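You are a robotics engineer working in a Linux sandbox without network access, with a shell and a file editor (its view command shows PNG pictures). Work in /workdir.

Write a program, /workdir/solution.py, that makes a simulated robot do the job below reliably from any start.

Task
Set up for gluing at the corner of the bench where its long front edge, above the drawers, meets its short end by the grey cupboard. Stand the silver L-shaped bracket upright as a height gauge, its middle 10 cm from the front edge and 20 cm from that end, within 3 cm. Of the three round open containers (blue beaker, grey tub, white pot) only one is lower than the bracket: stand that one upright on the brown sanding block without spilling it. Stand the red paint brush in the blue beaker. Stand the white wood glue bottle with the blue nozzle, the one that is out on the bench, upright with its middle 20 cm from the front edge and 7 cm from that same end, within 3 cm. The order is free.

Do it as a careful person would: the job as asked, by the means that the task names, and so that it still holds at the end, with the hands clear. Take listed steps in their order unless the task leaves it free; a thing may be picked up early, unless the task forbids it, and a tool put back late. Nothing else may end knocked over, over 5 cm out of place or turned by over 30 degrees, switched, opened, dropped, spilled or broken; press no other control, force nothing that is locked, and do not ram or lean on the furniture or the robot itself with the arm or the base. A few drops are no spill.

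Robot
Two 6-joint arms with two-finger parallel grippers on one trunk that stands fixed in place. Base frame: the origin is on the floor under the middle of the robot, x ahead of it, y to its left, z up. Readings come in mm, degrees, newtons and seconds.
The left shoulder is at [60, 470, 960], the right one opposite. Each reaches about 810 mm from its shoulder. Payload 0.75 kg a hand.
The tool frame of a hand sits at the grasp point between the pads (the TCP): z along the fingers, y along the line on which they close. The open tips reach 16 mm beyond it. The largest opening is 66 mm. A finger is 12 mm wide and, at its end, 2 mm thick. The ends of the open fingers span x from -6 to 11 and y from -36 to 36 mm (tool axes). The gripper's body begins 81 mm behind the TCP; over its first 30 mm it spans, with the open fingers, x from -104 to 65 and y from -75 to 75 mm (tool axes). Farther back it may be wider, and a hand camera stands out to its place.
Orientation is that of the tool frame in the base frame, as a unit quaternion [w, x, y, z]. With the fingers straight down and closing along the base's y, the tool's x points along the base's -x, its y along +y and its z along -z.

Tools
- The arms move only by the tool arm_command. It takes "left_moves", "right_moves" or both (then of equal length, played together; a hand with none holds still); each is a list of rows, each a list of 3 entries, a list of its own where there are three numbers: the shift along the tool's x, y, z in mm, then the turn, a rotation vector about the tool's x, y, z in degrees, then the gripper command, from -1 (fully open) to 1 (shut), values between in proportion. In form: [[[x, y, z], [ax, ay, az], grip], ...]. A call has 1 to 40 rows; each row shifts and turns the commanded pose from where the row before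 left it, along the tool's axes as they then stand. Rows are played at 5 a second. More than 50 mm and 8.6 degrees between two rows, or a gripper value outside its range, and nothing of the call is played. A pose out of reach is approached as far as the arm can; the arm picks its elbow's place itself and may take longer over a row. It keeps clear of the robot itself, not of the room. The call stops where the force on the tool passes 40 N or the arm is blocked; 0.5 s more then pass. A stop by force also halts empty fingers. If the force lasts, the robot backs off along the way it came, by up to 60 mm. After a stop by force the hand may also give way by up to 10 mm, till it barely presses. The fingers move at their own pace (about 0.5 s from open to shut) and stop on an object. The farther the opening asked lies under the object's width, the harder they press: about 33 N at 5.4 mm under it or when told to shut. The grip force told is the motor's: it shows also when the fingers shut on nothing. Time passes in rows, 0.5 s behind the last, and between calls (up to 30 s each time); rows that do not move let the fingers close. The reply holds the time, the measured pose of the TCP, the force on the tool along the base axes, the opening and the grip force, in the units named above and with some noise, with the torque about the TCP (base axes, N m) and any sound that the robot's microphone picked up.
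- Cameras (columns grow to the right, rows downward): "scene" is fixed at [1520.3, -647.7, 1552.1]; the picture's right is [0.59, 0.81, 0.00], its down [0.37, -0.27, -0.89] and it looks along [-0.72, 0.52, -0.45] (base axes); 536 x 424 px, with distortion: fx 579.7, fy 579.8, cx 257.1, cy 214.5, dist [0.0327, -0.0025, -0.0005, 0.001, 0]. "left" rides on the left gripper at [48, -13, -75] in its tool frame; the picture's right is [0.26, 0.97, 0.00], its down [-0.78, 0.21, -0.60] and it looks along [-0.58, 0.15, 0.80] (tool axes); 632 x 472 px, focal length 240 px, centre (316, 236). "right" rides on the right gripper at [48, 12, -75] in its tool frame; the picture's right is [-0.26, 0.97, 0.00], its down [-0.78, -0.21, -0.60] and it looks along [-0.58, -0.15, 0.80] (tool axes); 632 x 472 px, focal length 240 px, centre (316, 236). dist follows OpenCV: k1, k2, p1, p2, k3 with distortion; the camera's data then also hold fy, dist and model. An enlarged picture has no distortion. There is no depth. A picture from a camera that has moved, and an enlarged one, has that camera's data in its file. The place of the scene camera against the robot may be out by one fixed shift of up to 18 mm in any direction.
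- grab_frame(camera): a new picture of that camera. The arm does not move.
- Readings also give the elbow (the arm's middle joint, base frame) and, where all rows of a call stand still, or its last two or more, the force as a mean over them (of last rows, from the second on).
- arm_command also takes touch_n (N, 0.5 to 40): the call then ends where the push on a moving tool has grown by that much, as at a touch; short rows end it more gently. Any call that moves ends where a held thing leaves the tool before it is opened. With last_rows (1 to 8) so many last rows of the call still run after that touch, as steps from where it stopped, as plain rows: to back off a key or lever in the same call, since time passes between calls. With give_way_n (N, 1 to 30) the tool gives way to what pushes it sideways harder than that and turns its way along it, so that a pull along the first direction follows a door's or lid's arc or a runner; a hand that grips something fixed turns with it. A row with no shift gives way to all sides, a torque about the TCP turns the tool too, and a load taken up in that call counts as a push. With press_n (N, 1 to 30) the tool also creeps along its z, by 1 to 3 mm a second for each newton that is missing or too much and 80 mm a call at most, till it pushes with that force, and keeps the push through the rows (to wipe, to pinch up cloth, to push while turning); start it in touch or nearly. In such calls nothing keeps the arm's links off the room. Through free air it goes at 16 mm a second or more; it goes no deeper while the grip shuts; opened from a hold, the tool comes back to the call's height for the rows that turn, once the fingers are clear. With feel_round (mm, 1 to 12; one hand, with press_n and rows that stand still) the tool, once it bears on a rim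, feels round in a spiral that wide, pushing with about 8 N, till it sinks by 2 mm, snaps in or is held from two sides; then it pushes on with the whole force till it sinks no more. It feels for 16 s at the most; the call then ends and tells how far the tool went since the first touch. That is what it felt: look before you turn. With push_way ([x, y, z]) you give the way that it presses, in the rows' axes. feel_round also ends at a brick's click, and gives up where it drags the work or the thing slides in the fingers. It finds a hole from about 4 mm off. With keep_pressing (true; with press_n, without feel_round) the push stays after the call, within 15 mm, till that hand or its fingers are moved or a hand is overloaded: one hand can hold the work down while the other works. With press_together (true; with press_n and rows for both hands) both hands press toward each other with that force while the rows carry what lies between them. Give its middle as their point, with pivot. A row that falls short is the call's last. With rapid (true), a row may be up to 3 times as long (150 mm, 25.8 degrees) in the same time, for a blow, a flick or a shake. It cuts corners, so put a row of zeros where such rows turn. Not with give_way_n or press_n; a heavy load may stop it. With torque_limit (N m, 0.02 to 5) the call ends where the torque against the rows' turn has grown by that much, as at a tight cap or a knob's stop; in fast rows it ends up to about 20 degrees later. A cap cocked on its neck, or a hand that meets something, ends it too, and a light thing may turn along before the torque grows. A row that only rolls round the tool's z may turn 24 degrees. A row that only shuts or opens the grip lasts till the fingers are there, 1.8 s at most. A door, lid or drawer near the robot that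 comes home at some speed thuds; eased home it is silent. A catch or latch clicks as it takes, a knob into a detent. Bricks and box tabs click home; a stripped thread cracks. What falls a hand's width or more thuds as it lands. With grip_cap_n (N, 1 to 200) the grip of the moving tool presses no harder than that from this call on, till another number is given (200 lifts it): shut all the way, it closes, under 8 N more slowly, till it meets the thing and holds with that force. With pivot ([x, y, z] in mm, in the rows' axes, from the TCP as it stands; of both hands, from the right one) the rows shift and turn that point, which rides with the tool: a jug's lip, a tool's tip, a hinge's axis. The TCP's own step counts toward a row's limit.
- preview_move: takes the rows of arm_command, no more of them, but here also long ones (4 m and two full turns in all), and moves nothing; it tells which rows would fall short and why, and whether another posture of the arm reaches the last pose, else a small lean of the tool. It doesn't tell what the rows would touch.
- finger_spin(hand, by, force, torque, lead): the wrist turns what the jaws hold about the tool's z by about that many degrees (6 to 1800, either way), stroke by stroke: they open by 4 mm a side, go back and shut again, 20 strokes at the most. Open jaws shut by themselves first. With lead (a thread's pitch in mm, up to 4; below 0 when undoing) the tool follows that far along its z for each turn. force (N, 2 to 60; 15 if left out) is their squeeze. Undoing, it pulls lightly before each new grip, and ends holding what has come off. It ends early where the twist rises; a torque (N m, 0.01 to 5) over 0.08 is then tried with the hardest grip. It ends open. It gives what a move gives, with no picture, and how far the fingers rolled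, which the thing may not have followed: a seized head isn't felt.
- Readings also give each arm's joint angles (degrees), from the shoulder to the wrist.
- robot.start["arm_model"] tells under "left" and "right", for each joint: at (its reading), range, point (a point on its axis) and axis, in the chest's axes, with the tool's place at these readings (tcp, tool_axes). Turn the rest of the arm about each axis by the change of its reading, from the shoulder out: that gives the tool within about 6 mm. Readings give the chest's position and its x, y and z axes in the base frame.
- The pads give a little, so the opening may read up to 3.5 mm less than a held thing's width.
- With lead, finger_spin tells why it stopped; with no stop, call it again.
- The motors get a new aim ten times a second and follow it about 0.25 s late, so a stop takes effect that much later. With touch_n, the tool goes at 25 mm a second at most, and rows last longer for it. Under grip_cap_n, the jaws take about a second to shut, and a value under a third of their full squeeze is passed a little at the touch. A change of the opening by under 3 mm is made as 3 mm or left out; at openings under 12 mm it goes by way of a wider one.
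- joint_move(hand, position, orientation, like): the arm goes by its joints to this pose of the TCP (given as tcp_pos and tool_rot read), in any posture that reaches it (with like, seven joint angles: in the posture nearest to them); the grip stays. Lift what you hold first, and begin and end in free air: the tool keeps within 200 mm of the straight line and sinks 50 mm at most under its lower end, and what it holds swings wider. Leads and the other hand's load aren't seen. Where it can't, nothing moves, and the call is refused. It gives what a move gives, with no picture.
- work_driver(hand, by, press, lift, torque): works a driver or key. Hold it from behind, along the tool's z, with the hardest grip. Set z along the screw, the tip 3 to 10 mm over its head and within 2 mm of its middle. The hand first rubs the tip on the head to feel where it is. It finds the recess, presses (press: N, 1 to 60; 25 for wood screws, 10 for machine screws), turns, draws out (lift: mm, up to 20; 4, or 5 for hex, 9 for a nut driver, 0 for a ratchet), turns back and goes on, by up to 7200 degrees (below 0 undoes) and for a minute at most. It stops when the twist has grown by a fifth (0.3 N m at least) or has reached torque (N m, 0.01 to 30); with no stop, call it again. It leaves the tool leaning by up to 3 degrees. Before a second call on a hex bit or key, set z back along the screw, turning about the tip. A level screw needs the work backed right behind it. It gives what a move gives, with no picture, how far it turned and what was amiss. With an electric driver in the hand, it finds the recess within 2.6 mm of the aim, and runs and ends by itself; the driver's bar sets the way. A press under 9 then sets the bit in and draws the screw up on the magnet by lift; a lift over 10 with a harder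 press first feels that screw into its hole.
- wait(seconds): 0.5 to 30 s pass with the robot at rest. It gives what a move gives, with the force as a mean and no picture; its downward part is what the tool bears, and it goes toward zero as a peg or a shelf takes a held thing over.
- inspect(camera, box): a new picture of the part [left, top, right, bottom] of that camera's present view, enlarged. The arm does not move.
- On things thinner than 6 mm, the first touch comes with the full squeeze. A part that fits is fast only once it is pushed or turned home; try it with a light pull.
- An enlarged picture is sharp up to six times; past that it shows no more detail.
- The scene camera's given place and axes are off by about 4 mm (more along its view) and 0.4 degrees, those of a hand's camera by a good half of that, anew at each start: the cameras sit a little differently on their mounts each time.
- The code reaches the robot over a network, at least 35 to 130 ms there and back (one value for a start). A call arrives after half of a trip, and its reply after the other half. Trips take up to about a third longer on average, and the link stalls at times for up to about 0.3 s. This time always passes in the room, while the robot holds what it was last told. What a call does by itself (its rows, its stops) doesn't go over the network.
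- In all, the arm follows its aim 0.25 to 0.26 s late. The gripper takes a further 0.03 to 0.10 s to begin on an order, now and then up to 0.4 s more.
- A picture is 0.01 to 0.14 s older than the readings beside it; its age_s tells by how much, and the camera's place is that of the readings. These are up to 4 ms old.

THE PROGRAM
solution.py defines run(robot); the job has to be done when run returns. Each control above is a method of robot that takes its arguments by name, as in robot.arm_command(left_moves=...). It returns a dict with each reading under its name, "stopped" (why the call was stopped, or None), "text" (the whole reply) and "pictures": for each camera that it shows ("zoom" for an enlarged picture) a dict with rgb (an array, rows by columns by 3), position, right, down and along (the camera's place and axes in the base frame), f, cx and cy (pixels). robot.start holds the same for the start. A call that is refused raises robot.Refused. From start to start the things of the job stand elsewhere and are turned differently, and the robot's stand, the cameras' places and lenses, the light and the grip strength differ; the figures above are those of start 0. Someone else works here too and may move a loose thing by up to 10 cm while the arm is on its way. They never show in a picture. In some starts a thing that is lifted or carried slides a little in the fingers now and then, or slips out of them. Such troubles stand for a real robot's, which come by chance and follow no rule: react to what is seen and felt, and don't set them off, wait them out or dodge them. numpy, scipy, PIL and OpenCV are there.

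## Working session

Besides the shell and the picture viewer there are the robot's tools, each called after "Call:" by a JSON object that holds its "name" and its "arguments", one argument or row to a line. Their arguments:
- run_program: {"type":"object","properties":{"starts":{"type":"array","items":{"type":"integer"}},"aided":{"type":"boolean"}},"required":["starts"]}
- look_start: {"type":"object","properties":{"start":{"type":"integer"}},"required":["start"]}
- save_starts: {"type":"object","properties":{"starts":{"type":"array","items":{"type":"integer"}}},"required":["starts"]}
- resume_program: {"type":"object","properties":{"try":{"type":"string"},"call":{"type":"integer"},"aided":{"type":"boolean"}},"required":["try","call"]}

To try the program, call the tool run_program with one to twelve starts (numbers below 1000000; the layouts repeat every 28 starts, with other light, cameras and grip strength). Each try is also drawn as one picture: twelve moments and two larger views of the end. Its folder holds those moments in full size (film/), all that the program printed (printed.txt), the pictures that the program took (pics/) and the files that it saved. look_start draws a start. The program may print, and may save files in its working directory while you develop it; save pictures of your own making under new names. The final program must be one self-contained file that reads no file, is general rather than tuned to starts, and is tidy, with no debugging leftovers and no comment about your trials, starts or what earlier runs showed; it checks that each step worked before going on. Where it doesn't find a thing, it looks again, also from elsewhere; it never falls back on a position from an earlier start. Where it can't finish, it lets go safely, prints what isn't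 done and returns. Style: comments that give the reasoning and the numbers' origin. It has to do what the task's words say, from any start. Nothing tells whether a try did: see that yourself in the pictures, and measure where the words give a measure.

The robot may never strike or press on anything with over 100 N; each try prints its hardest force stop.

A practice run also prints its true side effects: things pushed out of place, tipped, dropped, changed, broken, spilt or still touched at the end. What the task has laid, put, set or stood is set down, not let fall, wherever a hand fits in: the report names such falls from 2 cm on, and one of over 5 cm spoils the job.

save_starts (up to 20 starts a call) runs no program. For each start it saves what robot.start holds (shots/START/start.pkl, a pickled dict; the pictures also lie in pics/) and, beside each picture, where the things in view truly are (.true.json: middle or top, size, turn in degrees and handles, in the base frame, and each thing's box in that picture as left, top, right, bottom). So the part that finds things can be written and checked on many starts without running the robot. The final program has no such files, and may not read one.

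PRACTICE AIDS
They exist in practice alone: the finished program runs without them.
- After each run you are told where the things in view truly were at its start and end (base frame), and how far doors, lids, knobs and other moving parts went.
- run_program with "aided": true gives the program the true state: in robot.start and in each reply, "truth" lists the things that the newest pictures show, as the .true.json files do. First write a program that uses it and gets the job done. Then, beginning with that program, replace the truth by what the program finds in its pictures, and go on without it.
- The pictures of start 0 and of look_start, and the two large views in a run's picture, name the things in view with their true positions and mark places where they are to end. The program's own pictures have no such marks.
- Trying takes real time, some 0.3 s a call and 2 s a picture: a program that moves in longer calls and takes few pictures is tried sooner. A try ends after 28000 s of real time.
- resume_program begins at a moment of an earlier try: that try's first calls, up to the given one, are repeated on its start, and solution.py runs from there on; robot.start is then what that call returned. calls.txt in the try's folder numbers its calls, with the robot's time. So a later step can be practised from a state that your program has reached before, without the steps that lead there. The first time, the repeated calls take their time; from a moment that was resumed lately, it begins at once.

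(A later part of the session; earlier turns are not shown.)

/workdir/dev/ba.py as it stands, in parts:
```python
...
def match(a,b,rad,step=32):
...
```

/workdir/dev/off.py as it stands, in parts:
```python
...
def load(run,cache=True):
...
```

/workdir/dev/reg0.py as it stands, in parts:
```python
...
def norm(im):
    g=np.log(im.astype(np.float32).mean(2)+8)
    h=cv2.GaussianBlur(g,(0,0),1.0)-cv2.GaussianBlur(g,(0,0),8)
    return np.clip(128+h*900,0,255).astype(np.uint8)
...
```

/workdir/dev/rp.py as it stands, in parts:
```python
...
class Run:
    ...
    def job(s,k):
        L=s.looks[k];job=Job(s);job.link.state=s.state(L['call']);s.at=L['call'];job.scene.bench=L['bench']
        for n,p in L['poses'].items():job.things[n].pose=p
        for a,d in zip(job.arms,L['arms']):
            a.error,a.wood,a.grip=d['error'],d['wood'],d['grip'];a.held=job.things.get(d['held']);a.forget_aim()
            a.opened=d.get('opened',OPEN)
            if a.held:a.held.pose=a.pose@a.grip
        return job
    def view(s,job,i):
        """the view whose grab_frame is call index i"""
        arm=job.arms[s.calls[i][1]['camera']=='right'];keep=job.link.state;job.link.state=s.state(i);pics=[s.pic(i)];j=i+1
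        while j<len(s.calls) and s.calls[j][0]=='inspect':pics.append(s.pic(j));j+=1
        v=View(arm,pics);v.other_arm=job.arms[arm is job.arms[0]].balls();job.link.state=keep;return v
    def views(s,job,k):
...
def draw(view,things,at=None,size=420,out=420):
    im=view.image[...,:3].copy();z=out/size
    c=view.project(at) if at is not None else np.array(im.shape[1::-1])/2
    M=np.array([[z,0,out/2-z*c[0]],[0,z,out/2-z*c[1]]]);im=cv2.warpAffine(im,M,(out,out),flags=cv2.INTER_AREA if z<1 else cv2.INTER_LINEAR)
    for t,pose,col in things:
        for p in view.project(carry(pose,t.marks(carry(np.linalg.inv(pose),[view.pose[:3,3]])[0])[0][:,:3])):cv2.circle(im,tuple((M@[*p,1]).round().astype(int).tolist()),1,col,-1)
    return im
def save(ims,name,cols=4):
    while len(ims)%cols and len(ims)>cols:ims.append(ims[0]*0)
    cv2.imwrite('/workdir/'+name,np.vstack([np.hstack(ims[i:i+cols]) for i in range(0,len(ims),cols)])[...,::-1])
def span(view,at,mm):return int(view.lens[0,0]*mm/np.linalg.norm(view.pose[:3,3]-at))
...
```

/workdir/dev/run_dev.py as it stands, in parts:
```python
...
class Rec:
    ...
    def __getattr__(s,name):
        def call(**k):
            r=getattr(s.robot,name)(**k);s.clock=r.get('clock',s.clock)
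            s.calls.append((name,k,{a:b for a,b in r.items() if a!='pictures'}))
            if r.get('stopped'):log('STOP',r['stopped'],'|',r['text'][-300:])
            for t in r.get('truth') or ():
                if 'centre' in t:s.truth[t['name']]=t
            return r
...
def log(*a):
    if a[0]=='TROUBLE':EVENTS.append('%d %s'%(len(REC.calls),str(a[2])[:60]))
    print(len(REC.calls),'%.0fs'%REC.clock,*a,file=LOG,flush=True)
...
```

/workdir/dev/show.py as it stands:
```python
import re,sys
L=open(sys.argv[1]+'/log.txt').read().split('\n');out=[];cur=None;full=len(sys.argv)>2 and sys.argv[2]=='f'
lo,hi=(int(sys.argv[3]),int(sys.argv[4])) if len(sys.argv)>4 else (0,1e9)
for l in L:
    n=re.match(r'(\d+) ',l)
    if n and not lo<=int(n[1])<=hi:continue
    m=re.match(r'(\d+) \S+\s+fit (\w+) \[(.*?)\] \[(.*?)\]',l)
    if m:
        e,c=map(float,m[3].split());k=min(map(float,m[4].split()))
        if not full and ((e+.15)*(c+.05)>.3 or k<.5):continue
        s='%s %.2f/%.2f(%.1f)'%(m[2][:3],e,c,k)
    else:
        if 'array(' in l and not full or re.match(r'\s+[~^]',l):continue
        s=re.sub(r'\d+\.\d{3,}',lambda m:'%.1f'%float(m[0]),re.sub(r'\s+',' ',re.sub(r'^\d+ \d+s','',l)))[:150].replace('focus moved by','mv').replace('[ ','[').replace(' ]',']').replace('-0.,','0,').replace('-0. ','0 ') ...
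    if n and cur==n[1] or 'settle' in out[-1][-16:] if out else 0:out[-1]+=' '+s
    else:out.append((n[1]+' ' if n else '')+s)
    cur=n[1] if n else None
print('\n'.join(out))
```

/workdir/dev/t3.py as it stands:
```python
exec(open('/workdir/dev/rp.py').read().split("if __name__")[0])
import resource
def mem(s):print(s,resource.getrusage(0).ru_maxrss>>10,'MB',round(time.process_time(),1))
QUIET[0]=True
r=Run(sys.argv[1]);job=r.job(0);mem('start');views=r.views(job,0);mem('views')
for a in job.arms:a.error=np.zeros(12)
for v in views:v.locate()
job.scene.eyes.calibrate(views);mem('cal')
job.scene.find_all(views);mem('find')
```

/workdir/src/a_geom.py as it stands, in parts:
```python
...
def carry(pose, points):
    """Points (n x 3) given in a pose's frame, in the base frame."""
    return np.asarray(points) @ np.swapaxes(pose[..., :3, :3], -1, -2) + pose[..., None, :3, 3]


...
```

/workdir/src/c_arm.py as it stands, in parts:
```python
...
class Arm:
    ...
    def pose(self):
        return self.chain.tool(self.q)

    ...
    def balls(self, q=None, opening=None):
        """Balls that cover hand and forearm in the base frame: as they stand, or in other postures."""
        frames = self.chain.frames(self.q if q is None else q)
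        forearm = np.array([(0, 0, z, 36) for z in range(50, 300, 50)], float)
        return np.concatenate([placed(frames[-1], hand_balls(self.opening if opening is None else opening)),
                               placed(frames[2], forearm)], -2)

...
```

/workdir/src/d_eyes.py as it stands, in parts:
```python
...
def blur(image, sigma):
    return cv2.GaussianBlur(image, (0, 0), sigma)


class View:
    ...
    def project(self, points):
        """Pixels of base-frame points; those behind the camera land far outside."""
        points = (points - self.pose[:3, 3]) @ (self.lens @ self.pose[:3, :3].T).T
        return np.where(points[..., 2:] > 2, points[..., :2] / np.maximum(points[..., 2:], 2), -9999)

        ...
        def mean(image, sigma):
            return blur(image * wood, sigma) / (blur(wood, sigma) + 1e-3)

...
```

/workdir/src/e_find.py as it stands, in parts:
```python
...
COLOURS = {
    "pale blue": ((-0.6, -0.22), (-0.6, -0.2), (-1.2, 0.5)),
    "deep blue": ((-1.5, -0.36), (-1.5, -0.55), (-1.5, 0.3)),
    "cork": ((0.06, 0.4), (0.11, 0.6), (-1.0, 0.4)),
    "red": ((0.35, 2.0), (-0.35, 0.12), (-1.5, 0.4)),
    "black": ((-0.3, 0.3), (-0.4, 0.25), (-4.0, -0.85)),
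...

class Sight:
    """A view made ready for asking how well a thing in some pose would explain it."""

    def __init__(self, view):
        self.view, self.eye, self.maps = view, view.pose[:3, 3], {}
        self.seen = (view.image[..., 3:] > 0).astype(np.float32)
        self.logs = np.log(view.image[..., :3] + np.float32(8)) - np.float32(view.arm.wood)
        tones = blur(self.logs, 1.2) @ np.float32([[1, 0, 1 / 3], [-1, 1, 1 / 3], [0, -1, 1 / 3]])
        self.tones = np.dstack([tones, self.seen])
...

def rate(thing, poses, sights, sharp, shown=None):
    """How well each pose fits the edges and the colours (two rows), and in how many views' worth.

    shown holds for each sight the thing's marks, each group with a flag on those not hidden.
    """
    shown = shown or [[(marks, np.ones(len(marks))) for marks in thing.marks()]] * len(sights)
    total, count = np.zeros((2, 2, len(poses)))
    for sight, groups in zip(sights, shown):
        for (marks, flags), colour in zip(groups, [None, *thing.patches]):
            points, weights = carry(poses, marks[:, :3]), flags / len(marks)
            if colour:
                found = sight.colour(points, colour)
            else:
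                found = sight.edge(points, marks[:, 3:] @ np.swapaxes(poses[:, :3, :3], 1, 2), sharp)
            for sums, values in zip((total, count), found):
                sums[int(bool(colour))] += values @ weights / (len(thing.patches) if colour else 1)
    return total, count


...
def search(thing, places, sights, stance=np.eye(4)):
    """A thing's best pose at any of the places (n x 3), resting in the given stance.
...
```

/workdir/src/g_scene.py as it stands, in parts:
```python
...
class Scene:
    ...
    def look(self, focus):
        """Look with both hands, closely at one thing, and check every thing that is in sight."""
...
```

```bash
cd /workdir && python3 - <<'EOF'
p='src/e_find.py';s=open(p).read()
a=s.index('class Sight:');b=s.index('def rate(')
s=s[:a]+'''def packed(image):
    """A map in thousandths, at half the memory."""
    return (1000 * image).astype(np.int16)


class Sight:
    """A view made ready for asking how well a thing in some pose would explain it.

    A map of level n has 1 / 2**n of the view's size.
    """

    def __init__(self, view):
        self.view, self.eye, self.maps = view, view.pose[:3, 3], {}
        logs, seen = self.logs(1)
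        self.tones = packed(np.dstack([logs @ np.float32([[1, 0, 1 / 3], [-1, 1, 1 / 3], [0, -1, 1 / 3]]), seen]))

    def logs(self, level):
        """Log colour, less that of the wood, and where the hand's own fingers are not in the way."""
        logs = np.log(self.view.image[..., :3] + np.float32(8)) - np.float32(self.view.arm.wood)
        for _ in range(level):
            logs = cv2.pyrDown(logs)
        return logs, self.view.image[::2**level, ::2**level, 3:] > 0

    def edges(self, distance, sharp):
        """A map of edges, about 1 mm wide at that distance, as cosine and sine of twice their angle; and its level."""
        level = int(np.clip(round(np.log2(0.5 * self.view.lens[0, 0] / distance)), 0, 2))
        if level not in self.maps:
            logs, seen = self.logs(level)
            gx, gy = (cv2.Sobel(blur(logs, 1.1), -1, *order, scale=0.15) for order in ((1, 0), (0, 1)))
            xx, yy, xy = ((a * b).mean(2) for a, b in ((gx, gx), (gy, gy), (gx, gy)))
            # A step of 12 % in brightness counts half, so the wood's grain counts little.
            fine = np.dstack([xx - yy, 2 * xy]) / (xx + yy + 0.04**2)[..., None] * seen
            self.maps[level] = (packed(2 * blur(cv2.pyrDown(fine), 1.9)), level + 1), (packed(fine), level)
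        return self.maps[level][int(sharp)]

    @staticmethod
    def read(pixels, image, level):
        return cv2.remap(image, (pixels / 2**level).astype(np.float32), None, cv2.INTER_LINEAR) * np.float32(0.001)

    def colour(self, points, name):
        """For each point, how well it has that colour (0 to 1) and whether it is in view."""
        tones = self.read(self.view.project(points), self.tones, 1)
        low, high = np.float32(COLOURS[name]).T
        inside = np.minimum(tones[..., :3] - low, high - tones[..., :3]) / np.float32([0.06, 0.06, 0.25])
        seen = tones[..., 3] > 0.99
        return np.clip(0.5 + inside.min(-1), 0, 1) * seen, seen

    def edge(self, points, ways, sharp):
        """For each point, how clearly an edge runs that way (-1 to 1) and whether it is in view."""
        pixels = self.view.project(points)
        x, y = np.moveaxis(self.view.project(points + ways) - pixels, -1, 0)
        edges = self.edges(np.linalg.norm(points[0].mean(0) - self.eye), sharp)
        cosine, sine = np.moveaxis(self.read(pixels, *edges), -1, 0)
        seen = self.read(pixels, self.tones, 1)[..., 3] > 0.99
        return (cosine * (y * y - x * x) - sine * 2 * x * y) / (x * x + y * y + 1e-6) * seen, seen


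'''+s[b:]
open(p,'w').write(s)
EOF
export OMP_NUM_THREADS=1 OPENBLAS_NUM_THREADS=1; python3 dev/t3.py 013_start6; python3 dev/show.py runs/013_start0 | sed -n '1,3p;18,50p' | cut -c1-220
```

```text
start 85 MB 0.2
views 151 MB 1.0
cal 281 MB 7.0
find 415 MB 22.0
65  TROUBLE Trouble the bench's corner was not found
128  KNOWN bea 618,28,850/0 blo 369,-50,850/134 bot 694,145,850/138 tub 665,-72,850/0 bru 749,-240,850/-160 pot 436,95,850/0 bra 585,120,850/29  STEP bracket  grip bracket left 0.03 30 [29 35 82 46 32 -65.] [[1.0, 0.0, -
132  settle 70.0 1.1  mv [0.8 1.6 0 0 0 0.9]
211  mv [2.3 9.6 0 0 0 0.]  STEP brush
213  grip brush right 4.41 59.0 [18 51 55 2 34 -3.] [[-0.0, -0.64, 40.28], [-1.0, 0.0, -0.0], [0.0, -0.77, 16.11]] at 30 side 0 pitch -40
216  settle 70.0 2.2  mv [1 0 0 0 0 0.3]
225  settle 28 1.0  mv [-0.2 0 0 0 0 2.]
231  settle 0 2.2  mv [-0.2 -0.4 0 0 0 0.1]
236  closed 39.6 33.2 [-1.3 -0.4 -0.7 -0.1 0.1 -0.5]
242  in hand [-0.3 -0.3 5.3 -2.1 1.8 -0.2] gap 0.5  handover 1.02 [130 140 90.] [34 48 56 63 67 -34.]
249  in hand [0.1 -12.3 -3 -6.4 0.1 13.6] gap 6.3  TROUBLE Moved the brush has slid in the fingers  KNOWN bea 618,28,850/0 blo 371,-52,850/131 bot 694,145,850/138 tub 665,-72,850/0 bru 475,51,937/-109 pot 374,-45,880/0 b
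254  in hand [-2.4 -9.4 0.9 -4.4 1.9 10.1] gap 7.3  TROUBLE Moved the brush has slid in the fingers  KNOWN bea 618,28,850/0 blo 371,-52,850/131 bot 694,145,850/138 tub 665,-72,850/0 bru 469,53,943/-105 pot 374,-45,880/0 
259  in hand [7.2 7.3 -10.4 3.6 -17.2 -9.9] gap 5.6  TROUBLE Moved the brush has slid in the fingers  KNOWN bea 618,28,850/0 blo 371,-52,850/131 bot 694,145,850/138 tub 665,-72,850/0 bru 463,25,895/-49 pot 374,-45,880/0 
265  in hand [8 14.2 -0.1 2.4 -1.8 -19.6] gap 4.7  TROUBLE Moved the brush has slid in the fingers  KNOWN bea 618,28,850/0 blo 371,-52,850/131 bot 694,145,850/138 tub 665,-72,850/0 bru 493,27,909/-121 pot 374,-45,880/0 b
271  in hand [-2.3 -2.3 11.8 -1.3 15.4 2.8] gap 3.6  TROUBLE Moved the brush has slid in the fingers  KNOWN bea 618,28,850/0 blo 371,-52,850/131 bot 694,145,850/138 tub 665,-72,850/0 bru 530,-9,935/-99 pot 374,-45,880/0 
276  in hand [-1.5 -11.5 -1 -5.8 1.4 14.5] gap 6.3  TROUBLE Moved the brush has slid in the fingers  KNOWN bea 618,28,850/0 blo 371,-52,850/131 bot 694,145,850/138 tub 665,-72,850/0 bru 477,51,937/-109 pot 374,-45,880/0 
282  in hand [-1.9 -4.7 1.7 -4.3 0.8 4.] gap 5.4  grip brush left 0.24 36 [44 24 81 -19 47 118.] [[0.0, 0.17, -71.04], [-0.0, 0.98, -5.91], [-1.0, -0.0, 6.5]] at -68 side 90 pitch 10
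286  settle 70.0 0.9  in hand [0.2 -10.3 -1 -3.1 -1.3 9.9] gap 6.2  TROUBLE Moved the brush has slid in the fingers
292  KNOWN bea 618,28,850/0 blo 371,-52,850/131 bot 694,145,850/138 tub 665,-72,850/0 bru 466,52,951/-101 pot 374,-45,880/0 bra 499,-71,850/45  STEP brush  handover 1.2 [130 140 90.] [44 42 53 17 59 -96.]
298  in hand [0.8 -8.2 6.2 -2.2 5.8 10.8] gap 4.6  grip brush left 0.3 46 [57 25 97 -40 30 -125.] [[0.0, 0.17, -56.04], [-1.0, 0.0, 0.0], [0.0, -0.98, 12.41]] at -53 side 0 pitch 10
301  settle 70.0 2.2 bru 0.25/0.49(1.0)  in hand [-0.4 -4.2 1.3 -0.5 0.3 3.7] gap 5.1
309  settle 28 0.8 bru 0.24/0.49(1.0)  in hand [-1.2 -1.4 -1.1 1.2 -1.1 1.] gap 5.8
315  settle 0 1.9 bru 0.30/0.47(1.0)  in hand [0.5 -1.1 0.7 -1.1 0.3 -0.2] gap 5.4
320  closed 0.0 25.5 [1.4 -0.8 -0.3 0.6 0.5 -0.1]
321  TROUBLE Trouble the fingers missed the brush
366  KNOWN bea 619,26,850/0 blo 372,-45,850/136 bot 694,145,850/140 tub 663,-73,850/0 bru 449,18,900/-30 pot 373,-45,880/0 bra 500,-73,850/43  STEP brush  handover 1.24 [130 140 90.] [50 39 59 -3 52 -24.]
371 bru 0.35/0.54(1.6)  in hand [-0.6 17.6 0 6.5 -0.1 -16.6] gap 6.1  TROUBLE Moved the brush has slid in the fingers  KNOWN bea 619,26,850/0 blo 372,-45,850/136 bot 694,145,850/140 tub 663,-73,850/0 bru 482,45,910/-101 
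376  in hand [-3.3 -8.7 1.6 -1.2 5.9 9.4] gap 9.7  TROUBLE Moved the brush has slid in the fingers  KNOWN bea 619,26,850/0 blo 372,-45,850/136 bot 694,145,850/140 tub 663,-73,850/0 bru 475,57,947/-109 pot 373,-45,880/0 b
381  in hand [11.9 2.1 -13.7 -0.5 -20.3 -3.9] gap 8.4  TROUBLE Moved the brush has slid in the fingers  KNOWN bea 619,26,850/0 blo 372,-45,850/136 bot 694,145,850/140 tub 663,-73,850/0 bru 464,25,891/-47 pot 373,-45,880/
388 bru 0.30/0.49(1.5)  in hand [-1.7 7.3 5.9 0.4 5.5 -9.8] gap 7.0  TROUBLE Moved the brush has slid in the fingers  KNOWN bea 619,26,850/0 blo 372,-45,850/136 bot 694,145,850/140 tub 663,-73,850/0 bru 476,44,908/-97 po
393  in hand [-4.2 -11 11.3 -3 14.6 12.5] gap 9.1  TROUBLE Moved the brush has slid in the fingers  KNOWN bea 619,26,850/0 blo 372,-45,850/136 bot 694,145,850/140 tub 663,-73,850/0 bru 475,58,950/-109 pot 373,-45,880/0 b
399  in hand [11.2 2.8 -14.5 3.8 -21 -3.] gap 7.5  TROUBLE Moved the brush has slid in the fingers  KNOWN bea 619,26,850/0 blo 372,-45,850/136 bot 694,145,850/140 tub 663,-73,850/0 bru 463,26,895/-49 pot 373,-45,880/0 br
404 bru 0.27/0.54(1.3)  in hand [-1.8 -1.2 0.5 1.8 0 1.7] gap 6.8  grip brush left 0.34 46 [32 34 79 37 57 -73.] [[0.0, 0.17, -56.04], [1.0, 0.0, 0.0], [0.0, -0.98, 12.41]] at -53 side 0 pitch 10
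408  settle 70.0 0.9 bru 0.21/0.44(1.2)  in hand [-1.6 -2.8 1.2 -1.7 0.3 2.7] gap 6.4  TROUBLE Trouble the brush is not in the hand as it should be
454  KNOWN bea 619,25,850/0 blo 373,-46,850/137 bot 694,145,850/139 tub 665,-75,850/0 bru 468,42,902/-86 pot 374,-46,880/0 bra 501,-73,850/40  STEP brush  handover 1.02 [130 140 90.] [44 42 53 17 59 24.]
460  in hand [-0.9 -6.8 18.2 -6.7 20.4 7.5] gap 7.4  TROUBLE Moved the brush has slid in the fingers  KNOWN bea 619,25,850/0 blo 373,-46,850/137 bot 694,145,850/139 tub 665,-75,850/0 bru 496,51,928/-133 pot 374,-46,880/0
```

```bash
cd /workdir && export OMP_NUM_THREADS=1 OPENBLAS_NUM_THREADS=1; python3 dev/rp.py 013_start0 | sed -n 14,26p | tr '\n' ';'; python3 dev/rp.py 013_start0 16 17 18 19 | grep -E "brush|hand"; python3 - <<'EOF'
import pickle
s,c,L=pickle.load(open('runs/013_start0/calls.pkl','rb'))
last=None
for i,(n,k,r) in enumerate(c[225:322]):
    for t in r.get('truth') or ():
        if t['name']=='paint brush' and n=='grab_frame':
            v=(t['centre'],t['yaw'],t['tilt'],t.get('handles'))
            if v!=last:print(i+226,*v)
            last=v
EOF
```

```text
13 look 207 pot [None, None];14 look 216 brush [None, None];15 look 225 brush [None, None];16 look 231 brush [None, None];17 look 238 brush [None, 'brush'];18 look 245 brush [None, 'brush'];19 look 250 brush [None, 'brush'];20 look 255 brush [None, 'brush'];21 look 261 brush [None, 'brush'];22 look 267 brush [None, 'brush'];23 look 272 brush [None, 'brush'];24 look 278 brush [None, 'brush'];25 look 286 brush [None, 'brush'];   fit brush [0.5  0.64] [1.85 1.49]
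   fit brush [0.63 0.65] [1.85 1.46]
   in hand [-0.5 -0.5  5.3 -2.2  1.8 -0.3] gap 0.44463157653808594
   fit brush [0.61 0.76] [1.5  1.31]
   in hand [  0.3 -12.1  -3.1  -6.4   0.   13.5] gap 6.261898040771484
!! the brush has slid in the fingers
   fit brush [0.61 0.91] [1.25 1.03]
   in hand [-2.1 -9.3  0.9 -4.   2.1  9.9] gap 7.333719253540039
!! the brush has slid in the fingers
226 [747.0, -239.0, 857.0] -160.0 0 [[795.0, -221.0, 856.0]]
239 [748.0, -238.0, 879.0] -159.0 0 [[796.0, -220.0, 879.0]]
241 [748.0, -238.0, 880.0] -159.0 0 [[796.0, -219.0, 880.0]]
246 [485.0, 45.0, 932.0] -117.0 48 [[509.0, 91.0, 931.0]]
251 [483.0, 45.0, 929.0] -117.0 49 [[506.0, 91.0, 928.0]]
256 [464.0, 38.0, 915.0] -61.0 34 [[441.0, 80.0, 896.0]]
262 [491.0, 39.0, 923.0] -113.0 20 [[511.0, 85.0, 911.0]]
264 [491.0, 39.0, 922.0] -113.0 20 [[511.0, 85.0, 911.0]]
268 [533.0, -10.0, 939.0] -99.0 30 [[541.0, 40.0, 951.0]]
273 [487.0, 45.0, 932.0] -117.0 48 [[510.0, 91.0, 931.0]]
275 [487.0, 46.0, 932.0] -117.0 48 [[510.0, 92.0, 931.0]]
279 [483.0, 46.0, 930.0] -117.0 49 [[506.0, 92.0, 929.0]]
287 [484.0, 46.0, 935.0] -117.0 49 [[507.0, 92.0, 935.0]]
289 [484.0, 46.0, 936.0] -117.0 49 [[507.0, 92.0, 935.0]]
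296 [466.0, 37.0, 920.0] -61.0 35 [[442.0, 79.0, 900.0]]
302 [466.0, 38.0, 917.0] -61.0 35 [[443.0, 80.0, 897.0]]
310 [466.0, 38.0, 915.0] -61.0 35 [[443.0, 80.0, 896.0]]
316 [466.0, 38.0, 915.0] -61.0 35 [[443.0, 80.0, 895.0]]
```

View /workdir/o.png

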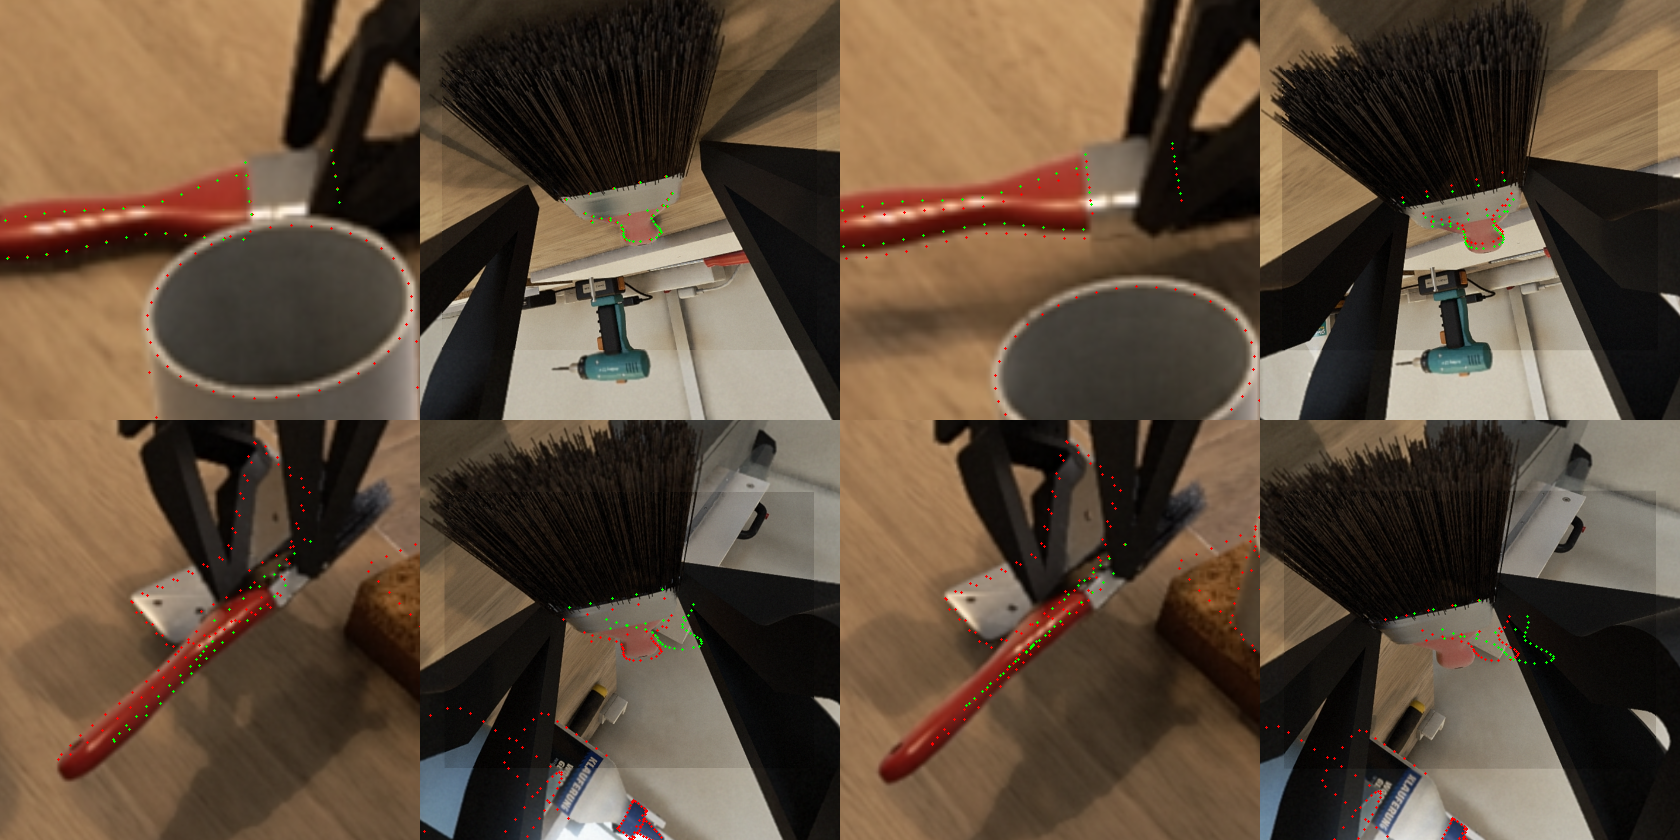

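```bash
cd /workdir && cat > dev/show.py <<'EOF'
import re,sys
L=open((sys.argv[1] if '/' in sys.argv[1] else '/workdir/runs/'+sys.argv[1])+'/log.txt').read().split('\n');out=[];cur=None
lo,hi=(int(sys.argv[2]),int(sys.argv[3])) if len(sys.argv)>3 else (0,1e9);full=len(sys.argv)>4
for l in L:
    n=re.match(r'(\d+) ',l)
    if n and not lo<=int(n[1])<=hi:continue
    m=re.match(r'(\d+) \S+\s+fit (\w+) \[(.*?)\] \[(.*?)\]',l)
    if m:
        e,c=map(float,m[3].split());k=min(map(float,m[4].split()))
        if not full and ((e+.15)*(c+.05)>.3 or k<.4):continue
        s='%s %.2f/%.2f(%.1f)'%(m[2][:3],e,c,k)
    else:
        if 'KNOWN' in l and not full or re.match(r'\s+[~^]',l) or not l:continue
        s=re.sub(r'\[\[.*\]\]','',re.sub(r'\s+',' ',re.sub(r'^\d+ \d+s','',l)))
        s=re.sub(r'\d+\.\d{3,}',lambda m:'%.1f'%float(m[0]),s)[:170].replace('focus moved by','mv').replace('[ ','[').replace(' ]',']').replace('-0.,','0,').replace('-0. ','0 ').replace('. ',' ').replace(' 0 0 0 ',' ').replace('settle','s').strip()
    if out and (n and cur==n[1] or re.search(r's \d+\S* \S+$',out[-1])):out[-1]+=' '+s
    else:out.append((n[1]+' ' if n else '')+s)
    cur=n[1] if n else None
print('\n'.join(out))
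EOF
cat > dev/tr.py <<'EOF'
# true track of a thing in an aided run
import pickle,sys
s,c,L=pickle.load(open('/workdir/runs/'+sys.argv[1]+'/calls.pkl','rb'));last=None
lo,hi=(int(sys.argv[3]),int(sys.argv[4])) if len(sys.argv)>4 else (0,9999)
for i,(n,k,r) in enumerate(c):
    for t in r.get('truth') or ():
        if sys.argv[2] in t['name'] and 'tilt' in t and lo<=i+1<=hi:
            v=(*map(int,t['centre']),int(t['yaw']),int(t['tilt']))
            if last is None or max(abs(a-b) for a,b in zip(v,last))>1:print('%d:'%(i+1),*v,end=' | ');last=v
print()
EOF
python3 dev/show.py 013_start3 143 169;python3 dev/show.py 013_start3 325 356; python3 dev/show.py 013_start3 445 453; python3 dev/tr.py 013_start3 'paint'; echo;  python3 dev/show.py 013_start8 225 292; python3 dev/tr.py 013_start8 'bottle'
```

```text
143 mv [-3 1 0.] STEP brush
144 grip brush right 6.84 34.0 [17 57 39 21 59 -95.]  at -24 side 25 pitch -20
148 s 70.0 2.4 mv [-0.7 0.6 1.1]
157 s 28 8.1 mv [0.2 -0.5 -0.]
163 s 0 5.3 mv [-0.2 0.3 0.4]
168 closed 0.0 25.5 [-3 -4.1 -4 0.5 -0.1 0.2]
169 TROUBLE Trouble the fingers missed the brush
left joints allow a turn about the tool's z of: [260.0, -90.0]
chest position: [0.0, 0.1, 959.9]
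chest axes:
stopped in row 9 (left hand): the held thing left the tool; the commanded pose is now the measured one
chest axes:
stops so far: 1, the hardest at 40 N
stopped in row 29 (left hand): the force on the tool passed its limit at 40 N (the readings are from after the stop); the commanded pose is now the measured one
328 s 70.0 1.3 mv [-0.1 -1.3 1.9]
336 s 28 0.5 mv [-0.1 0.1 1.7]
342 s 0 0.8 mv [-0.1 -0.5 1.2]
347 closed 28.9 33.1 [0.7 0.5 0.4 -0.2 0.3 -0.2]
353 in hand [-0.7 -2.8 -0.2 -1.3 0 -1.9] gap -7.0 place bottle 0.0
354 STOP stopped in row 9 (left hand): the held thing left the tool; the commanded pose is now the measured one | lbow: [222.1, -477.9, 1219.0]
left joints allow a turn about the tool's z of: [260.0, -90.0]
chest position: [0.0, 0.1, 959.9]
chest axes:
stopped in row 9 (left hand): the held thing left the tool; the commanded pose is now the measured one
354 TROUBLE Trouble left arm stopped: stopped in row 9 (left hand): the held thing left the tool; the commanded pose is now the measured one
chest axes:
stops so far: 1, the hardest at 40 N
stopped in row 29 (left hand): the force on the tool passed its limit at 40 N (the readings are from after the stop); the commanded pose is now the measured one
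left joints allow a turn about the tool's z of: [260.0, -90.0]
chest position: [0.0, 0.1, 959.9]
chest axes:
stopped in row 9 (left hand): the held thing left the tool; the commanded pose is now the measured one
445 closed 28.9 32.3 [-0.1 -1.8 -1.2 -0.3 0 -0.1]
451 in hand [0.2 -1.1 1.5 -0.9 -0.3 0.1] gap -7.5 place bottle 0.0
452 STOP stopped in row 29 (left hand): the force on the tool passed its limit at 40 N (the readings are from after the stop); the commanded pose is now the measured one | e
chest axes:
stops so far: 1, the hardest at 40 N
stopped in row 29 (left hand): the force on the tool passed its limit at 40 N (the readings are from after the stop); the commanded pose is now the measured one
452 TROUBLE Trouble left arm stopped: stopped in row 29 (left hand): the force on the tool passed its limit at 40 N (the readings are from after the stop); the commanded pos
1: 697 -231 857 -78 0 | 168: 708 -229 857 -76 3 | 169: 710 -229 857 -77 0 | 256: 735 -223 857 -83 3 | 257: 737 -222 857 -81 0 | 520: 750 -218 857 -69 0 | 606: 761 -215 857 -70 0 | 607: 764 -213 857 -75 0 | 

229 mv [-2.9 -1.4 6.6 6.7 12.8 -0.2] STEP bottle grip bottle left 0.02 54 [37 48 51 -68 33 76.]  at 4 side 0 pitch 28
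232 s 70.0 3.3 mv [-1 0.2 -3.4]
241 s 28 5.8 mv [1.1 0.5 -3.]
247 s 0 1.7 mv [0.8 -1 -2.9]
252 closed 29.0 22.9 [-1.1 0.4 -2.1 -0.3 0.1 0.3]
259 in hand [1.6 2.7 -1.8 0.9 -0.1 -4.7] gap -3.1 place bottle 0.0
260 STOP stopped in row 20 (left hand): the force on the tool passed its limit at 40 N (the readings are from after the stop); the commanded pose is now the measured one | .
chest position: [-0.1, 0.0, 960.0]
chest axes:
stops so far: 1, the hardest at 40 N
stopped in row 20 (left hand): the force on the tool passed its limit at 40 N (the readings are from after the stop); the commanded pose is now the measured one
260 TROUBLE Trouble left arm stopped: stopped in row 20 (left hand): the force on the tool passed its limit at 40 N (the readings are from after the stop); the commanded pos
290 STEP bottle place bottle 0.0
291 STOP stopped in row 29 (left hand): the force on the tool passed its limit at 40 N (the readings are from after the stop); the commanded pose is now the measured one | t
chest axes:
stops so far: 2, the hardest at 40 N
stopped in row 29 (left hand): the force on the tool passed its limit at 40 N (the readings are from after the stop); the commanded pose is now the measured one
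291 TROUBLE Trouble left arm stopped: stopped in row 29 (left hand): the force on the tool passed its limit at 40 N (the readings are from after the stop); the commanded pos
chest axes:
stops so far: 3, the hardest at 40 N
stopped in row 32 (left hand): the force on the tool passed its limit at 40 N (the readings are from after the stop); the commanded pose is now the measured one
chest axes:
stops so far: 4, the hardest at 40 N
stopped in row 31 (left hand): the force on the tool passed its limit at 40 N (the readings are from after the stop); the commanded pose is now the measured one
chest axes:
stops so far: 5, the hardest at 40 N
stopped in row 26 (left hand): the force on the tool passed its limit at 40 N (the readings are from after the stop); the commanded pose is now the measured one
chest axes:
stops so far: 6, the hardest at 40 N
stopped in row 27 (left hand): the force on the tool passed its limit at 40 N (the readings are from after the stop); the commanded pose is now the measured one
chest axes:
stops so far: 7, the hardest at 40 N
stopped in row 28 (left hand): the force on the tool passed its limit at 40 N (the readings are from after the stop); the commanded pose is now the measured one
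1: 705 118 937 42 0 | 253: 705 118 947 41 1 | 254: 706 120 951 42 1 | 255: 705 118 958 42 1 | 260: 759 169 953 14 1 | 266: 760 168 951 14 1 | 271: 760 168 949 14 1 | 282: 760 168 947 14 1 | 291: 757 143 957 17 6 | 292: 758 143 955 17 6 | 302: 759 142 952 17 6 | 317: 759 142 950 17 6 | 322: 786 218 943 21 2 | 323: 787 218 941 21 3 | 328: 787 218 939 21 3 | 353: 751 157 953 21 5 | 354: 751 156 955 21 6 | 384: 730 69 943 15 6 | 390: 730 69 941 15 6 | 395: 730 68 939 15 6 | 415: 762 136 942 16 15 | 426: 764 135 941 16 15 | 446: 728 103 943 7 22 | 
```

```bash
cd /workdir && sed -i "s/log('STOP',r\['stopped'\],'|',r\['text'\]\[-300:\])/log('STOP',r['stopped'][:14],*[(r[s+'_force'],np.delete(r[s+'_joint angles'],2).round().astype(int).tolist()) for s in('left','right') if s+'_moves' in k])/" dev/run_dev.py && cat > dev/t4.py <<'EOF'
exec(open('/workdir/dev/rp.py').read().split("if __name__")[0])
r=Run('013_start3')
for i,(n,k,s) in enumerate(r.calls):
    if n=='arm_command' and (145<=i+1<=169 or s['stopped']):
        side='left' if 'left_moves' in k else 'right'
        print(i+1,side[0],len(k[side+'_moves']),np.delete(s[side+'_joint angles'],2),s[side+'_tcp_pos'],s[side+'_force'],np.sum([m[0] for m in k[side+'_moves']],0).round(1))
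r=Run('013_start8')
for i,(n,k,s) in enumerate(r.calls):
    if n=='arm_command' and (228<=i+1<=323) and 'left_moves' in k:
        side='left';print(i+1,side[0],len(k[side+'_moves']),np.delete(s[side+'_joint angles'],2).round(),s[side+'_force'],bool(s['stopped']))
EOF
export OMP_NUM_THREADS=1 OPENBLAS_NUM_THREADS=1; python3 dev/t4.py | sed 's/  */ /g'
```

```text
145 r 2 [ -3.6 21.2 65.4 59.5 86.8 136.8] [550.5, -329.0, 1136.2] [-9.1, 1.4, -5.3] [0. 0. 0.]
146 r 40 [ 12.9 41.1 53.3 25.8 62.8 -63.9] [647.3, -256.7, 958.0] [-26.9, -6.6, -3.2] [-69. 17.1 190.9]
147 r 9 [ 15.7 44.5 50.5 20.2 57.8 -97.4] [664.1, -239.6, 938.4] [-22.6, -8.0, -0.7] [-4.4 -7.9 30.3]
148 r 1 [ 15.7 45. 50.8 20.2 57.2 -98.4] [664.5, -239.7, 931.9] [7.0, 1.1, 6.7] [1.4 7.7 8.9]
153 r 7 [ 17.1 52.8 43.4 19.9 57.9 -97.1] [675.5, -219.8, 892.7] [-32.0, -9.8, -2.3] [-3.9 1. 41. ]
154 r 1 [ 17.1 52.8 43.2 20.1 57.9 -97.5] [676.0, -219.2, 894.0] [-7.6, -2.2, -4.3] [ -5.9 -11.3 -16.7]
155 r 1 [ 17.2 52.8 43.4 20.1 57.2 -97.7] [677.1, -219.1, 893.1] [34.4, 10.6, 0.1] [ 0.7 -0.9 -0.8]
156 r 1 [ 17.1 52.3 44.6 20.1 56.3 -97.7] [676.8, -220.7, 892.0] [34.9, 11.1, -0.7] [ 2.8 -0.7 -2.7]
157 r 1 [ 17.1 52.2 42.8 20.1 57.8 -97.7] [678.1, -219.5, 903.0] [-29.8, -8.7, -2.9] [ 2.6 6.5 10. ]
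162 r 10 [ 17.7 56.7 39.3 20.1 56.6 -96.8] [685.4, -210.1, 876.2] [-31.4, -11.0, 2.9] [ 0.1 6. 34.3]
163 r 1 [ 17.8 57.2 38.3 19.9 57. -96.4] [686.6, -209.6, 876.1] [-23.4, -9.0, 4.9] [-0.4 3.6 4.8]
168 r 2 [ 18. 57.9 36.8 19.8 57.9 -96.4] [686.4, -206.4, 877.2] [-29.9, -10.2, 2.3] [0. 0. 0.]
169 r 2 [ 18. 57.9 37.1 19.9 57.1 -96.5] [687.9, -205.9, 876.0] [29.9, 9.1, 10.3] [0. 0. 0.]
354 l 40 [ 34.8 33.8 68.8 -72.9 33.2 86.1] [666.1, 176.1, 1043.0] [7.7, -4.5, 1.8] [ 55.1 -256.2 -9.4]
452 l 40 [ 11.4 49.8 44.6 62.4 45.4 -71.9] [722.7, 207.3, 1008.5] [-30.0, 6.8, -2.3] [ -9.9 -201.5 87.2]
230 l 2 [ 68. 32. 76. -75. 62. 87.] [9.4, -21.7, -2.3] False
231 l 12 [ 42. 33. 73. -82. 33. 93.] [-12.0, 8.5, 0.8] False
232 l 1 [ 42. 34. 72. -81. 33. 93.] [-15.9, 12.9, 0.0] False
237 l 7 [ 39. 42. 61. -76. 32. 86.] [-17.9, 13.1, 2.2] False
238 l 1 [ 39. 42. 61. -75. 32. 85.] [-7.7, 6.6, -4.5] False
239 l 1 [ 39. 42. 61. -75. 32. 85.] [1.4, 0.3, -5.5] False
240 l 1 [ 39. 42. 61. -76. 32. 87.] [17.0, -16.0, -2.4] False
241 l 1 [ 39. 42. 62. -76. 32. 87.] [20.1, -18.4, -5.1] False
246 l 8 [ 38. 47. 52. -70. 31. 79.] [-20.8, 16.3, 1.1] False
247 l 1 [ 38. 48. 52. -70. 32. 78.] [-19.9, 15.9, 0.7] False
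252 l 2 [ 38. 48. 51. -70. 32. 78.] [-15.2, 13.0, 1.3] False
253 l 6 [ 38. 48. 49. -65. 33. 73.] [1.6, -0.6, -8.2] False
254 l 1 [ 38. 48. 49. -64. 34. 72.] [0.2, 0.8, -10.8] False
255 l 1 [ 38. 47. 49. -66. 33. 74.] [27.3, -21.8, -4.9] False
260 l 40 [ 22. 50. 44. 28. 19. -32.] [-28.4, 7.9, -2.7] True
291 l 40 [ 25. 51. 40. 10. 21. -12.] [-27.8, 10.6, -2.8] True
322 l 40 [ 18. 54. 38. 20. 20. -22.] [-33.0, 6.8, -4.7] True
```

```bash
cd /workdir && cat > dev/t5.py <<'EOF'
exec(open('/workdir/dev/rp.py').read().split("if __name__")[0])
# usage: run thing mm look...
r=Run(sys.argv[1]);ims=[]
for c in map(int,sys.argv[4:]):
    k=min(range(len(r.looks)),key=lambda k:abs(r.looks[k]['call']-c));job=r.job(k);t=job.things[sys.argv[2]];at=carry(t.pose,t.balls()[:,:3]).mean(0)
    for v in r.views(job,k)[-2:]:ims.append(draw(v,[(t,t.pose,(0,255,0))],at,min(1260,span(v,at,float(sys.argv[3]))),400))
save(ims,'o.png')
EOF
export OMP_NUM_THREADS=1 OPENBLAS_NUM_THREADS=1; python3 dev/t5.py 013_start3 brush 200 157 163
```

```text
(no output)
```

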